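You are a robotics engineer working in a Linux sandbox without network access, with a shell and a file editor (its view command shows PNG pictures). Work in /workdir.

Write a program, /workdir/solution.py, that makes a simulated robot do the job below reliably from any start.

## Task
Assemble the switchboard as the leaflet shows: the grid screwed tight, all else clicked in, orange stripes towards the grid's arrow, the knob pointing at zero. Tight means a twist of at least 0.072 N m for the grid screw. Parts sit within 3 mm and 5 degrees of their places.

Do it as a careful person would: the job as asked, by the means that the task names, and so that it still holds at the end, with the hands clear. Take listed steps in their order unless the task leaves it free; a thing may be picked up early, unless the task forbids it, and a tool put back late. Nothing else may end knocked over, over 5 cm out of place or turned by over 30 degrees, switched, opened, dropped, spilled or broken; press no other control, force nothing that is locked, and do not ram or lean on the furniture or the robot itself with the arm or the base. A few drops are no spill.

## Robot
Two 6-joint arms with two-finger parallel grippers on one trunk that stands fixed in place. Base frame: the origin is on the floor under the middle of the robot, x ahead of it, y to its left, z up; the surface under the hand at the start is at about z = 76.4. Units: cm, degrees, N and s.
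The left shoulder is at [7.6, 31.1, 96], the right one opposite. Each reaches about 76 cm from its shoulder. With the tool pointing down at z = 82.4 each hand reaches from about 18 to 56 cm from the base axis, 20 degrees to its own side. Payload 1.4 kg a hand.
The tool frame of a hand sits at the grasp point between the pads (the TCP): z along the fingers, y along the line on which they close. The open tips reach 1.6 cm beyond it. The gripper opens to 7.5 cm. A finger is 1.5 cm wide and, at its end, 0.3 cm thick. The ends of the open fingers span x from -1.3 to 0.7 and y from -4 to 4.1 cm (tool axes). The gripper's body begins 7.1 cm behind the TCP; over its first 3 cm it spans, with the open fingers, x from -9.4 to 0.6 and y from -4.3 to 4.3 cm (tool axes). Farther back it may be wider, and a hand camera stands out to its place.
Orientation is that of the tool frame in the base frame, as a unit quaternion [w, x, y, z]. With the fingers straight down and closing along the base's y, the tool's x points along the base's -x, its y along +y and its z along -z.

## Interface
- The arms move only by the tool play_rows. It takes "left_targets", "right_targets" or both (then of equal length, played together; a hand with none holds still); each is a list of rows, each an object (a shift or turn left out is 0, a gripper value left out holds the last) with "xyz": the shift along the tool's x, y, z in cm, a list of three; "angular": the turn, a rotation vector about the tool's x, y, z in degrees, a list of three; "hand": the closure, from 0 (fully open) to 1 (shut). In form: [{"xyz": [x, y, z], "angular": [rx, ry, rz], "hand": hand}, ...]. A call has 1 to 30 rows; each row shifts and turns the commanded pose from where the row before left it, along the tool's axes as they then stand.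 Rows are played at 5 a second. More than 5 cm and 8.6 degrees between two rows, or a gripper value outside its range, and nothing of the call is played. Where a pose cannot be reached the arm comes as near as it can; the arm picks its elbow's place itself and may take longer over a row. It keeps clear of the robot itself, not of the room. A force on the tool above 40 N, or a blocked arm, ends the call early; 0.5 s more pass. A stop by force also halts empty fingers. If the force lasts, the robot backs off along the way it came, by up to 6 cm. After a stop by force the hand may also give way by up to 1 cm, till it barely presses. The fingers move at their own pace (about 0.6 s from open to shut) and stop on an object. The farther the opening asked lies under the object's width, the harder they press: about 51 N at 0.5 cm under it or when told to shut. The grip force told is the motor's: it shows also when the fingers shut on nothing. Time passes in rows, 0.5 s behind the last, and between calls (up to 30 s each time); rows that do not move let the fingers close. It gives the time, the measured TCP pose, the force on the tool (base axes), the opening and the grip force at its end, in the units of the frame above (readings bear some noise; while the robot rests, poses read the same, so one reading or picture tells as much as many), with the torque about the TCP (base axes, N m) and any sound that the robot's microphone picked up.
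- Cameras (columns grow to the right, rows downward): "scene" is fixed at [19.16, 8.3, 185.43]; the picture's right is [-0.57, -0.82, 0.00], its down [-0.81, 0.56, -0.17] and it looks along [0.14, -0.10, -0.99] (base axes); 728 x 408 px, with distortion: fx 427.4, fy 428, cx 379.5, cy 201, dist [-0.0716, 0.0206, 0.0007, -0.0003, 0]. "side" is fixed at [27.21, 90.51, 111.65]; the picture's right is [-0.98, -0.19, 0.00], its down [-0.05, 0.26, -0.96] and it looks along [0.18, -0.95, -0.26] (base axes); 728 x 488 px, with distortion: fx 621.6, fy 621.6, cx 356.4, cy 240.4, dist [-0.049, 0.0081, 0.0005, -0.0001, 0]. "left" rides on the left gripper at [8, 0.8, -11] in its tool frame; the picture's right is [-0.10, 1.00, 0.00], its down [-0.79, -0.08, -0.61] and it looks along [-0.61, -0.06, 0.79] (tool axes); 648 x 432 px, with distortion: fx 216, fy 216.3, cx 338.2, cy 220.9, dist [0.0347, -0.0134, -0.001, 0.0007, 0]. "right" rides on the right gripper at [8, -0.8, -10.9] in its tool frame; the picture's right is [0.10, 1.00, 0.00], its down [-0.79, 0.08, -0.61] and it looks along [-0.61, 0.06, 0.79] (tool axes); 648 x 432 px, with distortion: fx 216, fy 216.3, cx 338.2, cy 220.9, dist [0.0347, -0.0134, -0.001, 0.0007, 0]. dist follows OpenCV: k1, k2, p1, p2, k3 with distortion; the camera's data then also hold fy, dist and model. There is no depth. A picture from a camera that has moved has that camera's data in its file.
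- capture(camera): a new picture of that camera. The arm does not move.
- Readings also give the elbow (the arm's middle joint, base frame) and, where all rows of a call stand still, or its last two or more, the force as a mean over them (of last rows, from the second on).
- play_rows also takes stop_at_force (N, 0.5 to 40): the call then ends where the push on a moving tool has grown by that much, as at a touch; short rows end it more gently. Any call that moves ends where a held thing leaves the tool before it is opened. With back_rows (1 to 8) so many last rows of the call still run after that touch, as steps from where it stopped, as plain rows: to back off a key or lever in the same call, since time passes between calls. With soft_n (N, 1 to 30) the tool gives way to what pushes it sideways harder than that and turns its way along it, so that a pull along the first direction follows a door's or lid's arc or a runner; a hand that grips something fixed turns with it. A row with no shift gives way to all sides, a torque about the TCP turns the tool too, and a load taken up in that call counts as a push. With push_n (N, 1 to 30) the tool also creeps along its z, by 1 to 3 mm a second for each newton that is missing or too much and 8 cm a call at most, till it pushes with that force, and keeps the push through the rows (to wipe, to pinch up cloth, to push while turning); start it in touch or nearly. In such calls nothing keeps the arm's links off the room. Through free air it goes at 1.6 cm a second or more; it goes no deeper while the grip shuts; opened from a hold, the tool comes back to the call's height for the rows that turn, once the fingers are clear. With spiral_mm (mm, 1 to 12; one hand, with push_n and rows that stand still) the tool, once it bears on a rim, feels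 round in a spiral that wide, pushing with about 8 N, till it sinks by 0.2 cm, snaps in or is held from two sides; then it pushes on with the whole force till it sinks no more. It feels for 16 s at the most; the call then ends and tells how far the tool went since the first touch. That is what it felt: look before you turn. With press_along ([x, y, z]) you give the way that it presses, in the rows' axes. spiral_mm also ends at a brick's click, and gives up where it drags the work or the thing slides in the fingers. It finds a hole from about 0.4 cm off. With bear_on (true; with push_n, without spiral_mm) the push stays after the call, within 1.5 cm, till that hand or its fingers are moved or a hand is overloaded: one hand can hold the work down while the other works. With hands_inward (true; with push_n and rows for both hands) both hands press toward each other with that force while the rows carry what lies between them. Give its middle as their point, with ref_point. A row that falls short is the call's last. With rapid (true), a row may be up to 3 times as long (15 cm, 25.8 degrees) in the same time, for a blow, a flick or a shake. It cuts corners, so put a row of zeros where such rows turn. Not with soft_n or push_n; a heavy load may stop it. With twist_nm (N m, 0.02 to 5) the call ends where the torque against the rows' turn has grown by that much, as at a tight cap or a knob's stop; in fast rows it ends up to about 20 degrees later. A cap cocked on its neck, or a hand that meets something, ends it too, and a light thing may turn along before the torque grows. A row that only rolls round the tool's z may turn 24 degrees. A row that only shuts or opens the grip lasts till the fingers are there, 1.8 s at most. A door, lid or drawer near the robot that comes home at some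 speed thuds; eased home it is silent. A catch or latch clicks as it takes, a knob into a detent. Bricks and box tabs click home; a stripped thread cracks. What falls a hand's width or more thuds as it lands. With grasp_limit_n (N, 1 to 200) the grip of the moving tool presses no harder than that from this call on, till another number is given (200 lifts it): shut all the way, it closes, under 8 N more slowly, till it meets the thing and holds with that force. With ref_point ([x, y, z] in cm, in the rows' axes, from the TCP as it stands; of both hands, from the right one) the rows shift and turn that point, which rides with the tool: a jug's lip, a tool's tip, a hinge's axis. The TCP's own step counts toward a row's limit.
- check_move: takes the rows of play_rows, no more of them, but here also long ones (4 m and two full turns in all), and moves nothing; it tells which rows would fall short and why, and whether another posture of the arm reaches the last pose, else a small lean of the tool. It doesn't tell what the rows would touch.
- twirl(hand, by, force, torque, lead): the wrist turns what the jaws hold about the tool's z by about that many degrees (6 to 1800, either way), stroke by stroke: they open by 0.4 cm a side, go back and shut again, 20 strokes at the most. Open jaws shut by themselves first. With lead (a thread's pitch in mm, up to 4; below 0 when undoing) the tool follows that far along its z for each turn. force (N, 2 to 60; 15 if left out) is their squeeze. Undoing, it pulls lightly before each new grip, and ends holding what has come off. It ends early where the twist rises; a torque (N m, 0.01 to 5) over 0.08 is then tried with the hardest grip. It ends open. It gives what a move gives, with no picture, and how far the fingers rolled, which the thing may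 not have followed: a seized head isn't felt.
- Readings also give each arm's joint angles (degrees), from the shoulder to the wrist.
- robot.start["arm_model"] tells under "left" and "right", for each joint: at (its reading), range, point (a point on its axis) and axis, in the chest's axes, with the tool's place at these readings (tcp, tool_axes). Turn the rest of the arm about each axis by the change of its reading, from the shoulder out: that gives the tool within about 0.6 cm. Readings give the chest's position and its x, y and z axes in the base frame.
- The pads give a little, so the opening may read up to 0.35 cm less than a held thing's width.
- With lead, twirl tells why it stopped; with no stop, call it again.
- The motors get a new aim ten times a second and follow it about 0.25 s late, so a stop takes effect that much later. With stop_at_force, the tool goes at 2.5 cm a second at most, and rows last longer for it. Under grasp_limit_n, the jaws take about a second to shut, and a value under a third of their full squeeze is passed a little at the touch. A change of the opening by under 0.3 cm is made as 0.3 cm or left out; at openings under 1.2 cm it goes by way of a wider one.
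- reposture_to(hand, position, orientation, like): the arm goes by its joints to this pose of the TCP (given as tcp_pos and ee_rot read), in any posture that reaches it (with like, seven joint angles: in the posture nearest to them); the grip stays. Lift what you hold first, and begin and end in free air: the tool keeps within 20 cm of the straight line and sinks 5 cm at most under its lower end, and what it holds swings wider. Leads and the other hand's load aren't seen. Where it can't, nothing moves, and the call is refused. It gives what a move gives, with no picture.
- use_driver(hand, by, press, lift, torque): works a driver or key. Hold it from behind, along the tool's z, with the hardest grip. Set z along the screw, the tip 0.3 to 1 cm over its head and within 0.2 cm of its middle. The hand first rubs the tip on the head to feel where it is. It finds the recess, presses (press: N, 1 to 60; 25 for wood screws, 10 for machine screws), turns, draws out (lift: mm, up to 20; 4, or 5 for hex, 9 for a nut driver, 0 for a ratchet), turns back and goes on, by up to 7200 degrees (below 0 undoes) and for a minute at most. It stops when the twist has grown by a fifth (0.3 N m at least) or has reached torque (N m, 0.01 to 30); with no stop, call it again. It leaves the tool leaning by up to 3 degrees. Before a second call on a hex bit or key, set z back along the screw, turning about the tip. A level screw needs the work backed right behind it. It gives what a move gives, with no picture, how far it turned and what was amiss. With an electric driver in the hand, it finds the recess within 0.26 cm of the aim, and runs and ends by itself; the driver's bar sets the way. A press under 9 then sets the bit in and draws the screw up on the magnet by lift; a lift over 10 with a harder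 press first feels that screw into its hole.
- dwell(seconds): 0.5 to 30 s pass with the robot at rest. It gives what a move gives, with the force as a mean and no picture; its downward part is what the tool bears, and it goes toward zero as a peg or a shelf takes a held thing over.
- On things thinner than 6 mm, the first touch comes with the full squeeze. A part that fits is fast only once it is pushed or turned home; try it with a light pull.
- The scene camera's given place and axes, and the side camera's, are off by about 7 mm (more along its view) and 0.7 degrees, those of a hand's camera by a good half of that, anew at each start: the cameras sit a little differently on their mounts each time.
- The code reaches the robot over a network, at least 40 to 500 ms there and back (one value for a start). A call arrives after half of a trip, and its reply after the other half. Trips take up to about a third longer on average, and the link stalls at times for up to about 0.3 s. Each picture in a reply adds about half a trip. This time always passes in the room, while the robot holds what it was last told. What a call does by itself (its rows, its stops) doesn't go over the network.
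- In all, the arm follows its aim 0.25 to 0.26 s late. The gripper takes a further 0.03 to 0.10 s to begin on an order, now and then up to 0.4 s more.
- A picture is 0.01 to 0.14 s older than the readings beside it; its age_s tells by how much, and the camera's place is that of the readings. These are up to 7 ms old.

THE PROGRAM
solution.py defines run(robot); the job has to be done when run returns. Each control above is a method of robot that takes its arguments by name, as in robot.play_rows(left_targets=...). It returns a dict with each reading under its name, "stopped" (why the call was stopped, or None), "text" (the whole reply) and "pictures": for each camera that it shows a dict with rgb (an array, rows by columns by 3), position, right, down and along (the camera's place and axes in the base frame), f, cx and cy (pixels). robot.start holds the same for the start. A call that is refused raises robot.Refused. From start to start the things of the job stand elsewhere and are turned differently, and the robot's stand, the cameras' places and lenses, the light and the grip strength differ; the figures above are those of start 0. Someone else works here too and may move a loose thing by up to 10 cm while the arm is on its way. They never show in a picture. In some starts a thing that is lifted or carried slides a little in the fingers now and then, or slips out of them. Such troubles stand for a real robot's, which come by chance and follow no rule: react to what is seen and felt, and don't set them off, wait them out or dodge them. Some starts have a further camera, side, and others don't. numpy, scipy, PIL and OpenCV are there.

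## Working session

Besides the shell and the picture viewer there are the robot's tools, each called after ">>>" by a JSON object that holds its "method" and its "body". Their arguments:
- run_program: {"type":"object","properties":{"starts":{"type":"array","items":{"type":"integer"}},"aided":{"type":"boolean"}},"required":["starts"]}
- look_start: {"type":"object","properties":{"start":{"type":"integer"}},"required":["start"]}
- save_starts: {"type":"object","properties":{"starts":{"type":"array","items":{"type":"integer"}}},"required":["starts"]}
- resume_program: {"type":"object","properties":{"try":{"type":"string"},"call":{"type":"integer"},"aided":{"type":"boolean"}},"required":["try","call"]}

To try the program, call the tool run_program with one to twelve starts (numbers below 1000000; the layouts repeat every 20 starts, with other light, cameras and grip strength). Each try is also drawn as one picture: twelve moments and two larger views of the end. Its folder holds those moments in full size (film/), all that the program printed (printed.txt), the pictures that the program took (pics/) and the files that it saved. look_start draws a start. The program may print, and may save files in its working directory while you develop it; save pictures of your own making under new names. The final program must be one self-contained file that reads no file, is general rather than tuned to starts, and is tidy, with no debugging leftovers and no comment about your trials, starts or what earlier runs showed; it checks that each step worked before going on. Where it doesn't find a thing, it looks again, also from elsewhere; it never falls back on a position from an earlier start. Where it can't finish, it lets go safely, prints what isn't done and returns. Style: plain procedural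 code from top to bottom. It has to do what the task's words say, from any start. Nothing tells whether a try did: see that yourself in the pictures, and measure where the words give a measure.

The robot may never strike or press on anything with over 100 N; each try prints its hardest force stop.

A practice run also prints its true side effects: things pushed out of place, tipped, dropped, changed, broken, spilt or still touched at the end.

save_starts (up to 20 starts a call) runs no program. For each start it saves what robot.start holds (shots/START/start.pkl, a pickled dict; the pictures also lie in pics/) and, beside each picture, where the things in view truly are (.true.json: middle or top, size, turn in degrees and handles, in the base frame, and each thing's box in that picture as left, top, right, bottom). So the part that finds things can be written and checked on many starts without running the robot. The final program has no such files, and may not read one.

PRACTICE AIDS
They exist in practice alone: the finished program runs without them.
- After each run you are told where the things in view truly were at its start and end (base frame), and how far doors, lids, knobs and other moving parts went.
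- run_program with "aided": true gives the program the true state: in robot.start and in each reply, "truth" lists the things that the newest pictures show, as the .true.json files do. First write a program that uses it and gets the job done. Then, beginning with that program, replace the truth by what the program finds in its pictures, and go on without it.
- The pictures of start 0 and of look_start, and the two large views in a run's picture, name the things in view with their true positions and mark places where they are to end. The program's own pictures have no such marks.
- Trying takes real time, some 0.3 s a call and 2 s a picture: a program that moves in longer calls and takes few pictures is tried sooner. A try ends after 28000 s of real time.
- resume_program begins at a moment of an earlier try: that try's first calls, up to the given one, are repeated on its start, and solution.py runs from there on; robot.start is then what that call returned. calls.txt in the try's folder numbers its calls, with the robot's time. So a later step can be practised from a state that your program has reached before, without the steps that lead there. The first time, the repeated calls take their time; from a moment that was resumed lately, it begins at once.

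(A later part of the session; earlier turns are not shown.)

>>> {"method": "run_program", "body": {"starts": [20,40,47,7,2,21,29,45,43,32,54,38], "aided": true}}

```text
start 20: the program ran to its end; ended at 446 s after 246 calls; force stops 0; side effects: none; picture: runs/056_start20/film.png
truly, at the start (base frame, cm): surface box middle [44.5, 7.0, 79.1], turned -90.0 degrees; module grid middle [58.0, 31.5, 78.8], turned -90.0 degrees; grid screw middle [63.5, 2.2, 78.1], turned -90.0 degrees; grid screw middle [63.5, -2.2, 78.1], turned -90.0 degrees; rocker switch module middle [43.0, 22.0, 79.0], turned -90.0 degrees; rocker switch module middle [43.0, 27.8, 79.0], turned -90.0 degrees; rocker switch module middle [43.0, 33.6, 79.0], turned -90.0 degrees; rocker switch module middle [43.0, 39.4, 79.0], turned -90.0 degrees; red indicator module middle [32.1, -28.2, 78.3], turned 180.0 degrees; black fuse module middle [38.6, -22.4, 78.5], turned -3.0 degrees; three-pin module middle [28.7, -17.8, 77.8], turned 57.0 degrees; fan regulator module middle [46.2, -22.0, 79.1], turned -90.0 degrees; regulator knob middle [46.6, -14.4, 78.1], turned -170.0 degrees; face plate middle [58.5, -18.5, 78.7], turned -90.0 degrees; switchboard kit board middle [50.0, 7.0, 77.2], turned -90.0 degrees; cross screwdriver middle [57.5, 6.9, 78.8], turned -90.0 degrees
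truly, at the end (base frame, cm): surface box middle [45.6, 7.5, 79.1], turned -89.0 degrees; module grid middle [45.7, 7.4, 81.1], turned -89.0 degrees; grid screw middle [45.8, -0.3, 80.9], turned -115.0 degrees; grid screw middle [45.5, 15.3, 80.9], turned -102.0 degrees; rocker switch module middle [43.0, 22.0, 79.0], turned -90.0 degrees; rocker switch module middle [43.0, 27.8, 79.0], turned -90.0 degrees; rocker switch module middle [43.0, 33.6, 79.0], turned -90.0 degrees; rocker switch module middle [43.0, 39.4, 79.0], turned -90.0 degrees; red indicator module middle [32.0, -28.2, 78.3], turned 180.0 degrees; black fuse module middle [38.6, -22.4, 78.5], turned -3.0 degrees; three-pin module middle [28.7, -17.8, 77.8], turned 57.0 degrees; fan regulator module middle [46.2, -22.0, 79.1], turned -90.0 degrees; regulator knob middle [46.6, -14.4, 78.1], turned -170.0 degrees; face plate middle [58.5, -18.5, 78.7], turned -90.0 degrees; yellow t-shirt middle [37.6, -57.8, 77.5], its own corners (two of the hem, then the upper outer ends) [[48.6, -55.0, 77.7], [48.5, -62.5, 77.2], [40.6, -64.4, 77.3], [40.6, -51.4, 77.5]], the middle of its top edge [48.8, -57.3, 77.3], 29% lying open; switchboard kit board middle [50.0, 7.0, 77.2], turned -90.0 degrees

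start 40: the program ran to its end; ended at 416 s after 226 calls; force stops 0; side effects: none; picture: runs/056_start40/film.png
truly, at the start (base frame, cm): surface box middle [44.5, 7.0, 79.1], turned -90.0 degrees; module grid middle [58.0, 31.5, 78.8], turned -90.0 degrees; grid screw middle [63.5, 2.2, 78.1], turned -90.0 degrees; grid screw middle [63.5, -2.2, 78.1], turned -90.0 degrees; rocker switch module middle [43.0, 22.0, 79.0], turned -90.0 degrees; rocker switch module middle [43.0, 27.8, 79.0], turned -90.0 degrees; rocker switch module middle [43.0, 33.6, 79.0], turned -90.0 degrees; rocker switch module middle [43.0, 39.4, 79.0], turned -90.0 degrees; red indicator module middle [32.1, -28.2, 78.3], turned 180.0 degrees; black fuse module middle [38.6, -22.4, 78.5], turned -3.0 degrees; three-pin module middle [28.7, -17.8, 77.8], turned 57.0 degrees; fan regulator module middle [46.2, -22.0, 79.1], turned -90.0 degrees; regulator knob middle [46.6, -14.4, 78.1], turned -170.0 degrees; face plate middle [58.5, -18.5, 78.7], turned -90.0 degrees; yellow t-shirt middle [37.6, -57.8, 77.5], its own corners (two of the hem, then the upper outer ends) [[48.6, -55.0, 77.7], [48.5, -62.5, 77.2], [40.6, -64.4, 77.3], [40.6, -51.4, 77.5]], the middle of its top edge [48.8, -57.3, 77.3], 29% lying open; switchboard kit board middle [50.0, 7.0, 77.2], turned -90.0 degrees
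truly, at the end (base frame, cm): surface box middle [45.4, 8.3, 79.1], turned -91.0 degrees; module grid middle [45.4, 8.4, 81.1], turned -91.0 degrees; grid screw middle [45.3, 0.5, 80.9], turned -127.0 degrees; grid screw middle [45.5, 16.1, 80.9], turned -91.0 degrees; rocker switch module middle [43.0, 22.0, 79.0], turned -90.0 degrees; rocker switch module middle [43.0, 27.8, 79.0], turned -90.0 degrees; rocker switch module middle [43.0, 33.6, 79.0], turned -90.0 degrees; rocker switch module middle [43.0, 39.4, 79.0], turned -90.0 degrees; red indicator module middle [32.0, -28.2, 78.3], turned 180.0 degrees; black fuse module middle [38.6, -22.4, 78.5], turned -3.0 degrees; three-pin module middle [28.7, -17.8, 77.8], turned 57.0 degrees; fan regulator module middle [46.2, -22.0, 79.1], turned -90.0 degrees; regulator knob middle [46.6, -14.4, 78.1], turned -170.0 degrees; face plate middle [58.5, -18.5, 78.7], turned -90.0 degrees; yellow t-shirt middle [37.6, -57.8, 77.5], its own corners (two of the hem, then the upper outer ends) [[48.6, -55.0, 77.7], [48.5, -62.5, 77.2], [40.6, -64.4, 77.3], [40.6, -51.4, 77.5]], the middle of its top edge [48.8, -57.3, 77.3], 29% lying open; switchboard kit board middle [50.0, 7.0, 77.2], turned -90.0 degrees
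truly, parts that move: right tool box catch turns from 0 (shut) to 100 (open) degrees: 0 at the start, 0 to 0 on the way, 0 at the end

start 47: the program ran to its end; ended at 505 s after 234 calls; force stops 0; side effects: none; picture: runs/056_start47/film.png
truly, at the start (base frame, cm): surface box middle [39.5, 7.0, 79.1], turned -90.0 degrees; module grid middle [53.0, 31.5, 78.8], turned -90.0 degrees; grid screw middle [58.5, 2.2, 78.1], turned -90.0 degrees; grid screw middle [58.5, -2.2, 78.1], turned -90.0 degrees; rocker switch module middle [38.0, 22.0, 79.0], turned -90.0 degrees; rocker switch module middle [38.0, 27.8, 79.0], turned -90.0 degrees; rocker switch module middle [38.0, 33.6, 79.0], turned -90.0 degrees; rocker switch module middle [38.0, 39.4, 79.0], turned -90.0 degrees; red indicator module middle [25.9, -22.6, 78.1], turned 180.0 degrees; black fuse module middle [26.1, -8.4, 78.1], turned -164.0 degrees; three-pin module middle [40.7, -27.9, 78.7], turned -64.0 degrees; fan regulator module middle [35.7, -9.4, 79.1], turned 154.0 degrees; regulator knob middle [31.1, -15.7, 78.1], turned 168.0 degrees; face plate middle [53.5, -18.5, 78.7], turned -90.0 degrees; switchboard kit board middle [45.0, 7.0, 77.2], turned -90.0 degrees; cross screwdriver middle [52.5, 6.9, 78.8], turned -90.0 degrees
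truly, at the end (base frame, cm): surface box middle [40.7, 7.5, 79.1], turned -91.0 degrees; module grid middle [40.8, 7.4, 81.1], turned -91.0 degrees; grid screw middle [40.9, 15.3, 80.9], turned -132.0 degrees; grid screw middle [40.5, -0.3, 80.9], turned -118.0 degrees; rocker switch module middle [38.0, 22.0, 79.0], turned -90.0 degrees; rocker switch module middle [38.0, 27.8, 79.0], turned -90.0 degrees; rocker switch module middle [38.0, 33.6, 79.0], turned -90.0 degrees; rocker switch module middle [38.0, 39.4, 79.0], turned -90.0 degrees; red indicator module middle [25.9, -22.6, 78.1], turned 180.0 degrees; black fuse module middle [26.1, -8.4, 78.1], turned -164.0 degrees; three-pin module middle [40.7, -27.9, 78.7], turned -64.0 degrees; fan regulator module middle [35.7, -9.4, 79.1], turned 154.0 degrees; regulator knob middle [31.1, -15.7, 78.1], turned 168.0 degrees; face plate middle [53.5, -18.5, 78.7], turned -90.0 degrees; yellow t-shirt middle [32.6, -57.8, 77.5], its own corners (two of the hem, then the upper outer ends) [[43.6, -55.0, 77.7], [43.5, -62.5, 77.2], [35.6, -64.4, 77.3], [35.6, -51.4, 77.5]], the middle of its top edge [43.8, -57.3, 77.3], 29% lying open; right tool box catch middle [58.8, -57.7, 89.6], turned to 0.0 degrees (shut 0.0, open 100.0)
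truly, parts that move: right tool box catch turns from 0 (shut) to 100 (open) degrees: 0 at the start, 0 to 0 on the way, 0 at the end

start 7: the program ran to its end; ended at 496 s after 263 calls; force stops 0; side effects: none; picture: runs/056_start7/film.png
truly, at the start (base frame, cm): surface box middle [39.5, 7.0, 79.1], turned -90.0 degrees; module grid middle [53.0, 31.5, 78.8], turned -90.0 degrees; grid screw middle [58.5, 2.2, 78.1], turned -90.0 degrees; grid screw middle [58.5, -2.2, 78.1], turned -90.0 degrees; rocker switch module middle [38.0, 22.0, 79.0], turned -90.0 degrees; rocker switch module middle [38.0, 27.8, 79.0], turned -90.0 degrees; rocker switch module middle [38.0, 33.6, 79.0], turned -90.0 degrees; rocker switch module middle [38.0, 39.4, 79.0], turned -90.0 degrees; red indicator module middle [25.9, -22.6, 78.1], turned 180.0 degrees; black fuse module middle [26.1, -8.4, 78.1], turned -164.0 degrees; three-pin module middle [40.7, -27.9, 78.7], turned -64.0 degrees; fan regulator module middle [35.7, -9.4, 79.1], turned 154.0 degrees; regulator knob middle [31.1, -15.7, 78.1], turned 168.0 degrees; face plate middle [53.5, -18.5, 78.7], turned -90.0 degrees; switchboard kit board middle [45.0, 7.0, 77.2], turned -90.0 degrees; cross screwdriver middle [52.5, 6.9, 78.8], turned -90.0 degrees
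truly, at the end (base frame, cm): surface box middle [40.9, 8.3, 79.1], turned -90.0 degrees; module grid middle [40.9, 8.3, 81.1], turned -90.0 degrees; grid screw middle [40.9, 16.1, 80.9], turned -171.0 degrees; grid screw middle [40.9, 0.5, 80.9], turned -151.0 degrees; rocker switch module middle [38.0, 22.0, 79.0], turned -90.0 degrees; rocker switch module middle [38.0, 27.8, 79.0], turned -90.0 degrees; rocker switch module middle [38.0, 33.6, 79.0], turned -90.0 degrees; rocker switch module middle [38.0, 39.4, 79.0], turned -90.0 degrees; red indicator module middle [25.9, -22.6, 78.1], turned 180.0 degrees; black fuse module middle [26.1, -8.4, 78.1], turned -164.0 degrees; three-pin module middle [40.7, -27.9, 78.7], turned -64.0 degrees; fan regulator module middle [35.7, -9.4, 79.1], turned 154.0 degrees; regulator knob middle [31.1, -15.7, 78.1], turned 168.0 degrees; face plate middle [53.5, -18.5, 78.7], turned -90.0 degrees; yellow t-shirt middle [32.6, -57.8, 77.5], its own corners (two of the hem, then the upper outer ends) [[43.6, -55.0, 77.7], [43.5, -62.5, 77.2], [35.6, -64.4, 77.3], [35.6, -51.4, 77.5]], the middle of its top edge [43.8, -57.3, 77.3], 29% lying open; right tool box catch middle [58.8, -57.7, 89.6], turned to 0.0 degrees (shut 0.0, open 100.0)
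truly, parts that move: right tool box catch turns from 0 (shut) to 100 (open) degrees: 0 at the start, 0 to 0 on the way, 0 at the end

start 2: the program ran to its end; ended at 441 s after 258 calls; force stops 0; side effects: none; picture: runs/056_start2/film.png
truly, at the start (base frame, cm): surface box middle [44.0, -11.6, 79.1], turned -89.0 degrees; module grid middle [57.0, 13.2, 78.8], turned -89.0 degrees; grid screw middle [63.1, -16.0, 78.1], turned -89.0 degrees; grid screw middle [63.2, -20.4, 78.1], turned -89.0 degrees; rocker switch module middle [42.2, 3.4, 79.0], turned -89.0 degrees; rocker switch module middle [42.1, 9.2, 79.0], turned -89.0 degrees; rocker switch module middle [42.0, 15.0, 79.0], turned -89.0 degrees; rocker switch module middle [41.8, 20.8, 79.0], turned -89.0 degrees; red indicator module middle [32.9, -29.2, 78.5], turned 148.0 degrees; black fuse module middle [45.7, -42.1, 78.5], turned 67.0 degrees; three-pin module middle [42.9, -35.2, 78.7], turned -45.0 degrees; fan regulator module middle [31.6, -46.0, 78.8], turned 164.0 degrees; regulator knob middle [40.8, -28.3, 78.1], turned 78.0 degrees; face plate middle [58.5, -36.8, 78.7], turned -89.0 degrees; switchboard kit board middle [49.5, -11.5, 77.2], turned -89.0 degrees; cross screwdriver middle [57.0, -11.4, 78.8], turned -88.0 degrees
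truly, at the end (base frame, cm): surface box middle [43.8, -11.2, 79.1], turned -90.0 degrees; module grid middle [43.9, -11.1, 81.1], turned -90.0 degrees; grid screw middle [43.8, -3.4, 80.9], turned -122.0 degrees; grid screw middle [43.8, -19.0, 80.9], turned -155.0 degrees; rocker switch module middle [42.2, 3.4, 79.0], turned -89.0 degrees; rocker switch module middle [42.1, 9.2, 79.0], turned -89.0 degrees; rocker switch module middle [42.0, 15.0, 79.0], turned -89.0 degrees; rocker switch module middle [41.8, 20.8, 79.0], turned -89.0 degrees; red indicator module middle [32.9, -29.2, 78.5], turned 149.0 degrees; black fuse module middle [45.7, -42.1, 78.5], turned 67.0 degrees; three-pin module middle [43.0, -35.2, 78.7], turned -45.0 degrees; fan regulator module middle [31.5, -46.0, 78.8], turned 165.0 degrees; regulator knob middle [40.8, -28.3, 78.1], turned 78.0 degrees; face plate middle [58.5, -36.8, 78.7], turned -89.0 degrees; switchboard kit board middle [49.5, -11.5, 77.2], turned -89.0 degrees

start 21: the program ran to its end; ended at 1144 s after 578 calls; force stops 0; side effects: none; picture: runs/056_start21/film.png
truly, at the start (base frame, cm): surface box middle [39.5, 7.0, 79.1], turned -90.0 degrees; module grid middle [53.0, 31.5, 78.8], turned -90.0 degrees; grid screw middle [63.3, 3.8, 76.7], turned 156.0 degrees; grid screw middle [58.5, -2.2, 78.1], turned -90.0 degrees; rocker switch module middle [38.0, 22.0, 79.0], turned -90.0 degrees; rocker switch module middle [38.0, 27.8, 79.0], turned -90.0 degrees; rocker switch module middle [38.0, 33.6, 79.0], turned -90.0 degrees; rocker switch module middle [38.0, 39.4, 79.0], turned -90.0 degrees; red indicator module middle [39.6, -28.4, 78.5], turned -123.0 degrees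; black fuse module middle [26.7, -20.5, 78.2], turned -180.0 degrees; three-pin module middle [24.6, -12.2, 77.8], turned 7.0 degrees; fan regulator module middle [41.2, -22.0, 79.1], turned -90.0 degrees; regulator knob middle [41.0, -10.5, 78.1], turned -90.0 degrees; face plate middle [53.5, -18.5, 78.7], turned -90.0 degrees; switchboard kit board middle [45.0, 7.0, 77.2], turned -90.0 degrees; cross screwdriver middle [52.5, 6.9, 78.8], turned -90.0 degrees
truly, at the end (base frame, cm): surface box middle [41.7, 8.9, 79.1], turned -90.0 degrees; module grid middle [41.8, 9.0, 81.1], turned -90.0 degrees; grid screw middle [41.7, 1.1, 80.5], turned -43.0 degrees; grid screw middle [41.8, 16.7, 80.5], turned -66.0 degrees; rocker switch module middle [38.0, 22.0, 79.0], turned -90.0 degrees; rocker switch module middle [38.0, 27.8, 79.0], turned -90.0 degrees; rocker switch module middle [38.0, 33.6, 79.0], turned -90.0 degrees; rocker switch module middle [38.0, 39.4, 79.0], turned -90.0 degrees; red indicator module middle [39.6, -28.4, 78.5], turned -123.0 degrees; black fuse module middle [26.4, -20.5, 78.2], turned -180.0 degrees; three-pin module middle [24.6, -12.2, 77.8], turned 7.0 degrees; fan regulator module middle [41.2, -22.0, 79.1], turned -90.0 degrees; regulator knob middle [41.0, -10.5, 78.1], turned -90.0 degrees; face plate middle [53.5, -18.5, 78.7], turned -90.0 degrees; yellow t-shirt middle [32.6, -57.8, 77.5], its own corners (two of the hem, then the upper outer ends) [[43.6, -55.0, 77.7], [43.5, -62.5, 77.2], [35.6, -64.4, 77.3], [35.6, -51.4, 77.5]], the middle of its top edge [43.8, -57.3, 77.3], 29% lying open; right tool box catch middle [58.8, -57.7, 89.6], turned to 0.0 degrees (shut 0.0, open 100.0)
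truly, parts that move: right tool box catch turns from 0 (shut) to 100 (open) degrees: 0 at the start, 0 to 0 on the way, 0 at the end

start 29: the program ran to its end; ended at 1123 s after 598 calls; force stops 0; side effects: none; picture: runs/056_start29/film.png
truly, at the start (base frame, cm): surface box middle [44.5, 2.0, 79.1], turned -90.0 degrees; module grid middle [58.0, 26.5, 78.8], turned -90.0 degrees; grid screw middle [67.3, -4.6, 77.2], turned -45.0 degrees; grid screw middle [63.5, -7.2, 78.1], turned -90.0 degrees; rocker switch module middle [43.0, 17.0, 79.0], turned -90.0 degrees; rocker switch module middle [43.0, 22.8, 79.0], turned -90.0 degrees; rocker switch module middle [43.0, 28.6, 79.0], turned -90.0 degrees; rocker switch module middle [43.0, 34.4, 79.0], turned -90.0 degrees; red indicator module middle [37.1, -23.6, 78.5], turned 84.0 degrees; black fuse module middle [31.2, -29.7, 78.2], turned -180.0 degrees; three-pin module middle [30.0, -20.2, 77.8], turned -80.0 degrees; fan regulator module middle [45.6, -24.6, 79.1], turned 81.0 degrees; regulator knob middle [39.8, -13.9, 78.1], turned -154.0 degrees; face plate middle [58.5, -23.5, 78.7], turned -90.0 degrees; yellow t-shirt middle [37.6, -62.8, 77.5], its own corners (two of the hem, then the upper outer ends) [[48.6, -60.0, 77.7], [48.5, -67.5, 77.2], [40.6, -69.4, 77.3], [40.6, -56.4, 77.5]], the middle of its top edge [48.8, -62.3, 77.3], 29% lying open; switchboard kit board middle [50.0, 2.0, 77.2], turned -90.0 degrees
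truly, at the end (base frame, cm): surface box middle [45.5, 2.6, 79.1], turned -92.0 degrees; module grid middle [45.5, 2.6, 81.1], turned -92.0 degrees; grid screw middle [45.8, 10.4, 80.5], turned -3.0 degrees; grid screw middle [45.3, -5.2, 80.5], turned -123.0 degrees; rocker switch module middle [43.0, 17.0, 79.0], turned -90.0 degrees; rocker switch module middle [43.0, 22.8, 79.0], turned -90.0 degrees; rocker switch module middle [43.0, 28.6, 79.0], turned -90.0 degrees; rocker switch module middle [43.0, 34.4, 79.0], turned -90.0 degrees; red indicator module middle [37.1, -23.7, 78.5], turned 84.0 degrees; black fuse module middle [31.1, -29.7, 78.1], turned -180.0 degrees; three-pin module middle [30.0, -20.2, 77.8], turned -80.0 degrees; fan regulator module middle [45.6, -24.6, 79.1], turned 81.0 degrees; regulator knob middle [39.8, -13.9, 78.1], turned -154.0 degrees; face plate middle [58.5, -23.5, 78.7], turned -90.0 degrees; yellow t-shirt middle [37.6, -62.8, 77.5], its own corners (two of the hem, then the upper outer ends) [[48.6, -60.0, 77.7], [48.5, -67.5, 77.2], [40.6, -69.4, 77.3], [40.6, -56.4, 77.5]], the middle of its top edge [48.8, -62.3, 77.3], 29% lying open
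truly, parts that move: right tool box catch turns from 0 (shut) to 100 (open) degrees: 0 at the start, 0 to 0 on the way, 0 at the end

start 45: the program ran to its end; ended at 1072 s after 519 calls; force stops 0; side effects: none; picture: runs/056_start45/film.png
truly, at the start (base frame, cm): surface box middle [39.5, -13.0, 79.1], turned -90.0 degrees; module grid middle [53.0, 11.5, 78.8], turned -90.0 degrees; grid screw middle [58.7, -14.8, 77.6], turned -9.0 degrees; grid screw middle [58.5, -22.2, 78.1], turned -90.0 degrees; rocker switch module middle [38.0, 2.0, 79.0], turned -90.0 degrees; rocker switch module middle [38.0, 7.8, 79.0], turned -90.0 degrees; rocker switch module middle [38.0, 13.6, 79.0], turned -90.0 degrees; rocker switch module middle [38.0, 19.4, 79.0], turned -90.0 degrees; red indicator module middle [25.9, -28.3, 78.0], turned 166.0 degrees; black fuse module middle [26.1, -43.2, 77.6], turned 167.0 degrees; three-pin module middle [33.5, -42.0, 78.7], turned -90.0 degrees; fan regulator module middle [41.2, -42.0, 79.1], turned -90.0 degrees; regulator knob middle [41.8, -27.3, 78.1], turned 19.0 degrees; face plate middle [53.5, -38.5, 78.7], turned -90.0 degrees; switchboard kit board middle [45.0, -13.0, 77.2], turned -90.0 degrees; cross screwdriver middle [52.5, -13.1, 78.8], turned -90.0 degrees
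truly, at the end (base frame, cm): surface box middle [41.1, -10.8, 79.1], turned -93.0 degrees; module grid middle [41.0, -10.8, 81.1], turned -93.0 degrees; grid screw middle [41.6, -3.0, 80.5], turned -11.0 degrees; grid screw middle [40.7, -18.6, 80.5], turned -125.0 degrees; rocker switch module middle [38.0, 2.0, 79.0], turned -90.0 degrees; rocker switch module middle [38.0, 7.8, 79.0], turned -90.0 degrees; rocker switch module middle [38.0, 13.6, 79.0], turned -90.0 degrees; rocker switch module middle [38.0, 19.4, 79.0], turned -90.0 degrees; red indicator module middle [26.1, -28.4, 77.6], turned 169.0 degrees; black fuse module middle [26.1, -43.2, 77.6], turned 167.0 degrees; three-pin module middle [33.5, -42.0, 78.7], turned -90.0 degrees; fan regulator module middle [41.2, -42.0, 79.1], turned -90.0 degrees; regulator knob middle [41.8, -27.3, 78.1], turned 19.0 degrees; face plate middle [53.5, -38.5, 78.7], turned -90.0 degrees; switchboard kit board middle [45.0, -13.0, 77.2], turned -90.0 degrees; cross screwdriver middle [52.5, -13.1, 78.8], turned -89.0 degrees

start 43: the program ran to its end; ended at 665 s after 293 calls; force stops 0; side effects: none; picture: runs/056_start43/film.png
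truly, at the start (base frame, cm): surface box middle [39.5, 2.0, 79.1], turned -90.0 degrees; module grid middle [53.0, 26.5, 78.8], turned -90.0 degrees; grid screw middle [58.5, -2.8, 78.1], turned -90.0 degrees; rocker switch module middle [38.0, 17.0, 79.0], turned -90.0 degrees; rocker switch module middle [38.0, 22.8, 79.0], turned -90.0 degrees; rocker switch module middle [38.0, 28.6, 79.0], turned -90.0 degrees; rocker switch module middle [38.0, 34.4, 79.0], turned -90.0 degrees; red indicator module middle [26.5, -14.4, 78.2], turned 180.0 degrees; black fuse module middle [31.3, -21.6, 78.5], turned 144.0 degrees; three-pin module middle [32.6, -29.6, 78.7], turned -84.0 degrees; fan regulator module middle [39.5, -25.4, 79.1], turned -95.0 degrees; regulator knob middle [39.8, -18.9, 78.1], turned -14.0 degrees; face plate middle [53.5, -23.5, 78.7], turned -90.0 degrees; switchboard kit board middle [45.0, 2.0, 77.2], turned -90.0 degrees; cross screwdriver middle [52.5, 1.9, 78.8], turned -90.0 degrees
truly, at the end (base frame, cm): surface box middle [40.6, 2.3, 79.1], turned -88.0 degrees; module grid middle [40.7, 2.2, 81.1], turned -88.0 degrees; grid screw middle [40.4, 10.1, 80.9], turned 28.0 degrees; grid screw middle [40.9, -5.5, 80.9], turned 34.0 degrees; rocker switch module middle [38.0, 17.0, 79.0], turned -90.0 degrees; rocker switch module middle [38.0, 22.8, 79.0], turned -90.0 degrees; rocker switch module middle [38.0, 28.6, 79.0], turned -90.0 degrees; rocker switch module middle [38.0, 34.4, 79.0], turned -90.0 degrees; red indicator module middle [26.5, -14.4, 78.2], turned 180.0 degrees; black fuse module middle [31.3, -21.6, 78.5], turned 144.0 degrees; three-pin module middle [32.6, -29.6, 78.7], turned -84.0 degrees; fan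 regulator module middle [39.5, -25.4, 79.1], turned -95.0 degrees; regulator knob middle [39.9, -18.9, 78.1], turned -14.0 degrees; face plate middle [53.5, -23.5, 78.7], turned -90.0 degrees; yellow t-shirt middle [32.6, -62.8, 77.5], its own corners (two of the hem, then the upper outer ends) [[43.6, -60.0, 77.7], [43.5, -67.5, 77.2], [35.6, -69.4, 77.3], [35.6, -56.4, 77.5]], the middle of its top edge [43.8, -62.3, 77.3], 29% lying open; right tool box catch middle [58.8, -62.7, 89.6], turned to 0.0 degrees (shut 0.0, open 100.0)
truly, parts that move: right tool box catch turns from 0 (shut) to 100 (open) degrees: 0 at the start, 0 to 0 on the way, 0 at the end

start 32: the program ran to its end; ended at 706 s after 404 calls; force stops 0; side effects: none; picture: runs/056_start32/film.png
truly, at the start (base frame, cm): surface box middle [39.8, -4.6, 79.1], turned -90.0 degrees; module grid middle [53.3, 19.9, 78.8], turned -90.0 degrees; grid screw middle [61.5, -6.1, 77.7], turned 161.0 degrees; grid screw middle [58.8, -13.8, 78.1], turned -90.0 degrees; rocker switch module middle [38.3, 10.4, 79.0], turned -90.0 degrees; rocker switch module middle [38.3, 16.2, 79.0], turned -90.0 degrees; rocker switch module middle [38.3, 22.0, 79.0], turned -90.0 degrees; rocker switch module middle [38.4, 27.8, 79.0], turned -90.0 degrees; red indicator module middle [24.8, -25.5, 77.6], turned 77.0 degrees; black fuse module middle [24.3, -38.8, 77.6], turned -152.0 degrees; three-pin module middle [33.6, -35.7, 78.7], turned 40.0 degrees; fan regulator module middle [36.0, -25.7, 79.1], turned 134.0 degrees; regulator knob middle [42.5, -24.7, 78.1], turned 25.0 degrees; face plate middle [53.7, -30.1, 78.7], turned -90.0 degrees; switchboard kit board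 middle [45.3, -4.6, 77.2], turned -90.0 degrees; cross screwdriver middle [52.8, -4.7, 78.8], turned -90.0 degrees
truly, at the end (base frame, cm): surface box middle [40.1, -5.1, 79.1], turned -88.0 degrees; module grid middle [40.0, -5.0, 81.1], turned -88.0 degrees; grid screw middle [40.4, -12.9, 80.9], turned 130.0 degrees; grid screw middle [39.8, 2.7, 80.9], turned -70.0 degrees; rocker switch module middle [38.3, 10.4, 79.0], turned -90.0 degrees; rocker switch module middle [38.3, 16.2, 79.0], turned -90.0 degrees; rocker switch module middle [38.3, 22.0, 79.0], turned -90.0 degrees; rocker switch module middle [38.4, 27.8, 79.0], turned -90.0 degrees; red indicator module middle [24.8, -25.5, 77.6], turned 77.0 degrees; black fuse module middle [24.3, -38.8, 77.6], turned -152.0 degrees; three-pin module middle [33.6, -35.7, 78.7], turned 40.0 degrees; fan regulator module middle [36.0, -25.7, 79.1], turned 134.0 degrees; regulator knob middle [42.5, -24.7, 78.1], turned 25.0 degrees; face plate middle [53.7, -30.1, 78.7], turned -90.0 degrees; yellow t-shirt middle [32.6, -72.8, 77.5], its own corners (two of the hem, then the upper outer ends) [[43.6, -70.0, 77.7], [43.5, -77.5, 77.2], [35.6, -79.4, 77.3], [35.5, -66.4, 77.5]], the middle of its top edge [43.8, -72.3, 77.3], 29% lying open; switchboard kit board middle [45.3, -4.6, 77.2], turned -90.0 degrees

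start 54: the program ran to its end; ended at 982 s after 428 calls; force stops 0; side effects: none; picture: runs/056_start54/film.png
truly, at the start (base frame, cm): surface box middle [39.5, 2.0, 79.1], turned -90.0 degrees; module grid middle [53.0, 26.5, 78.8], turned -90.0 degrees; grid screw middle [58.5, -2.8, 78.1], turned -90.0 degrees; grid screw middle [58.5, -7.2, 78.1], turned -90.0 degrees; rocker switch module middle [38.0, 17.0, 79.0], turned -90.0 degrees; rocker switch module middle [38.0, 22.8, 79.0], turned -90.0 degrees; rocker switch module middle [38.0, 28.6, 79.0], turned -90.0 degrees; rocker switch module middle [38.0, 34.4, 79.0], turned -90.0 degrees; red indicator module middle [36.5, -33.6, 78.5], turned -148.0 degrees; black fuse module middle [42.6, -33.5, 78.5], turned -7.0 degrees; three-pin module middle [32.0, -26.8, 78.7], turned -90.0 degrees; fan regulator module middle [23.2, -19.0, 78.2], turned -109.0 degrees; regulator knob middle [34.5, -19.1, 78.1], turned -140.0 degrees; face plate middle [53.5, -23.5, 78.7], turned -90.0 degrees; switchboard kit board middle [45.0, 2.0, 77.2], turned -90.0 degrees; cross screwdriver middle [52.5, 1.9, 78.8], turned -90.0 degrees
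truly, at the end (base frame, cm): surface box middle [36.4, 5.1, 79.1], turned -82.0 degrees; module grid middle [36.5, 5.2, 81.1], turned -82.0 degrees; grid screw middle [37.6, -2.6, 80.9], turned -90.0 degrees; grid screw middle [35.3, 12.8, 80.9], turned 135.0 degrees; rocker switch module middle [38.0, 17.0, 79.0], turned -90.0 degrees; rocker switch module middle [45.6, 26.1, 79.0], turned -89.0 degrees; rocker switch module middle [38.0, 28.6, 79.0], turned -90.0 degrees; rocker switch module middle [38.0, 34.4, 79.0], turned -90.0 degrees; red indicator module middle [36.5, -33.6, 78.5], turned -148.0 degrees; black fuse module middle [42.6, -33.5, 78.5], turned -7.0 degrees; three-pin module middle [32.0, -26.8, 78.7], turned -90.0 degrees; fan regulator module middle [23.2, -19.0, 78.2], turned -109.0 degrees; regulator knob middle [34.5, -19.1, 78.1], turned -140.0 degrees; face plate middle [53.5, -23.5, 78.7], turned -90.0 degrees; yellow t-shirt middle [32.6, -62.8, 77.5], its own corners (two of the hem, then the upper outer ends) [[43.6, -60.0, 77.7], [43.5, -67.5, 77.2], [35.6, -69.4, 77.3], [35.6, -56.4, 77.5]], the middle of its top edge [43.8, -62.3, 77.3], 29% lying open; right tool box catch middle [58.8, -62.7, 89.6], turned to 0.0 degrees (shut 0.0, open 100.0)
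truly, parts that move: right tool box catch turns from 0 (shut) to 100 (open) degrees: 0 at the start, 0 to 0 on the way, 0 at the end

start 38: the program ran to its end; ended at 499 s after 220 calls; force stops 0; side effects: none; picture: runs/056_start38/film.png
truly, at the start (base frame, cm): surface box middle [34.5, -8.0, 79.1], turned -90.0 degrees; module grid middle [48.0, 16.5, 78.8], turned -90.0 degrees; grid screw middle [53.5, -12.8, 78.1], turned -90.0 degrees; grid screw middle [53.5, -17.2, 78.1], turned -90.0 degrees; rocker switch module middle [33.0, 7.0, 79.0], turned -90.0 degrees; rocker switch module middle [33.0, 12.8, 79.0], turned -90.0 degrees; rocker switch module middle [33.0, 18.6, 79.0], turned -90.0 degrees; rocker switch module middle [33.0, 24.4, 79.0], turned -90.0 degrees; red indicator module middle [24.5, -43.3, 78.5], turned -179.0 degrees; black fuse module middle [33.5, -29.7, 78.5], turned -90.0 degrees; three-pin module middle [21.2, -32.3, 78.3], turned 174.0 degrees; fan regulator module middle [28.9, -24.1, 79.1], turned 0.0 degrees; regulator knob middle [34.4, -22.3, 78.1], turned 78.0 degrees; face plate middle [48.5, -33.5, 78.7], turned -90.0 degrees; switchboard kit board middle [40.0, -8.0, 77.2], turned -90.0 degrees; cross screwdriver middle [47.5, -8.1, 78.8], turned -90.0 degrees
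truly, at the end (base frame, cm): surface box middle [34.1, -8.1, 79.1], turned -89.0 degrees; module grid middle [34.1, -8.1, 81.1], turned -88.0 degrees; grid screw middle [33.9, -0.3, 80.9], turned 76.0 degrees; grid screw middle [34.0, -15.6, 81.1], turned -26.0 degrees; rocker switch module middle [33.0, 7.0, 79.0], turned -90.0 degrees; rocker switch module middle [33.0, 12.8, 79.0], turned -90.0 degrees; rocker switch module middle [33.0, 18.6, 79.0], turned -90.0 degrees; rocker switch module middle [33.0, 24.4, 79.0], turned -90.0 degrees; red indicator module middle [24.5, -43.3, 78.5], turned -179.0 degrees; black fuse module middle [33.5, -29.7, 78.5], turned -90.0 degrees; three-pin module middle [21.2, -32.3, 78.3], turned 175.0 degrees; fan regulator module middle [28.9, -24.1, 79.1], turned 0.0 degrees; regulator knob middle [34.4, -22.3, 78.1], turned 78.0 degrees; face plate middle [48.5, -33.5, 78.7], turned -90.0 degrees; switchboard kit board middle [40.0, -8.0, 77.2], turned -90.0 degrees; yellow t-shirt middle [27.6, -72.8, 77.5], its own corners (two of the hem, then the upper outer ends) [[38.6, -70.0, 77.7], [38.5, -77.5, 77.2], [30.6, -79.4, 77.3], [30.5, -66.4, 77.5]], the middle of its top edge [38.8, -72.3, 77.3], 29% lying open
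```

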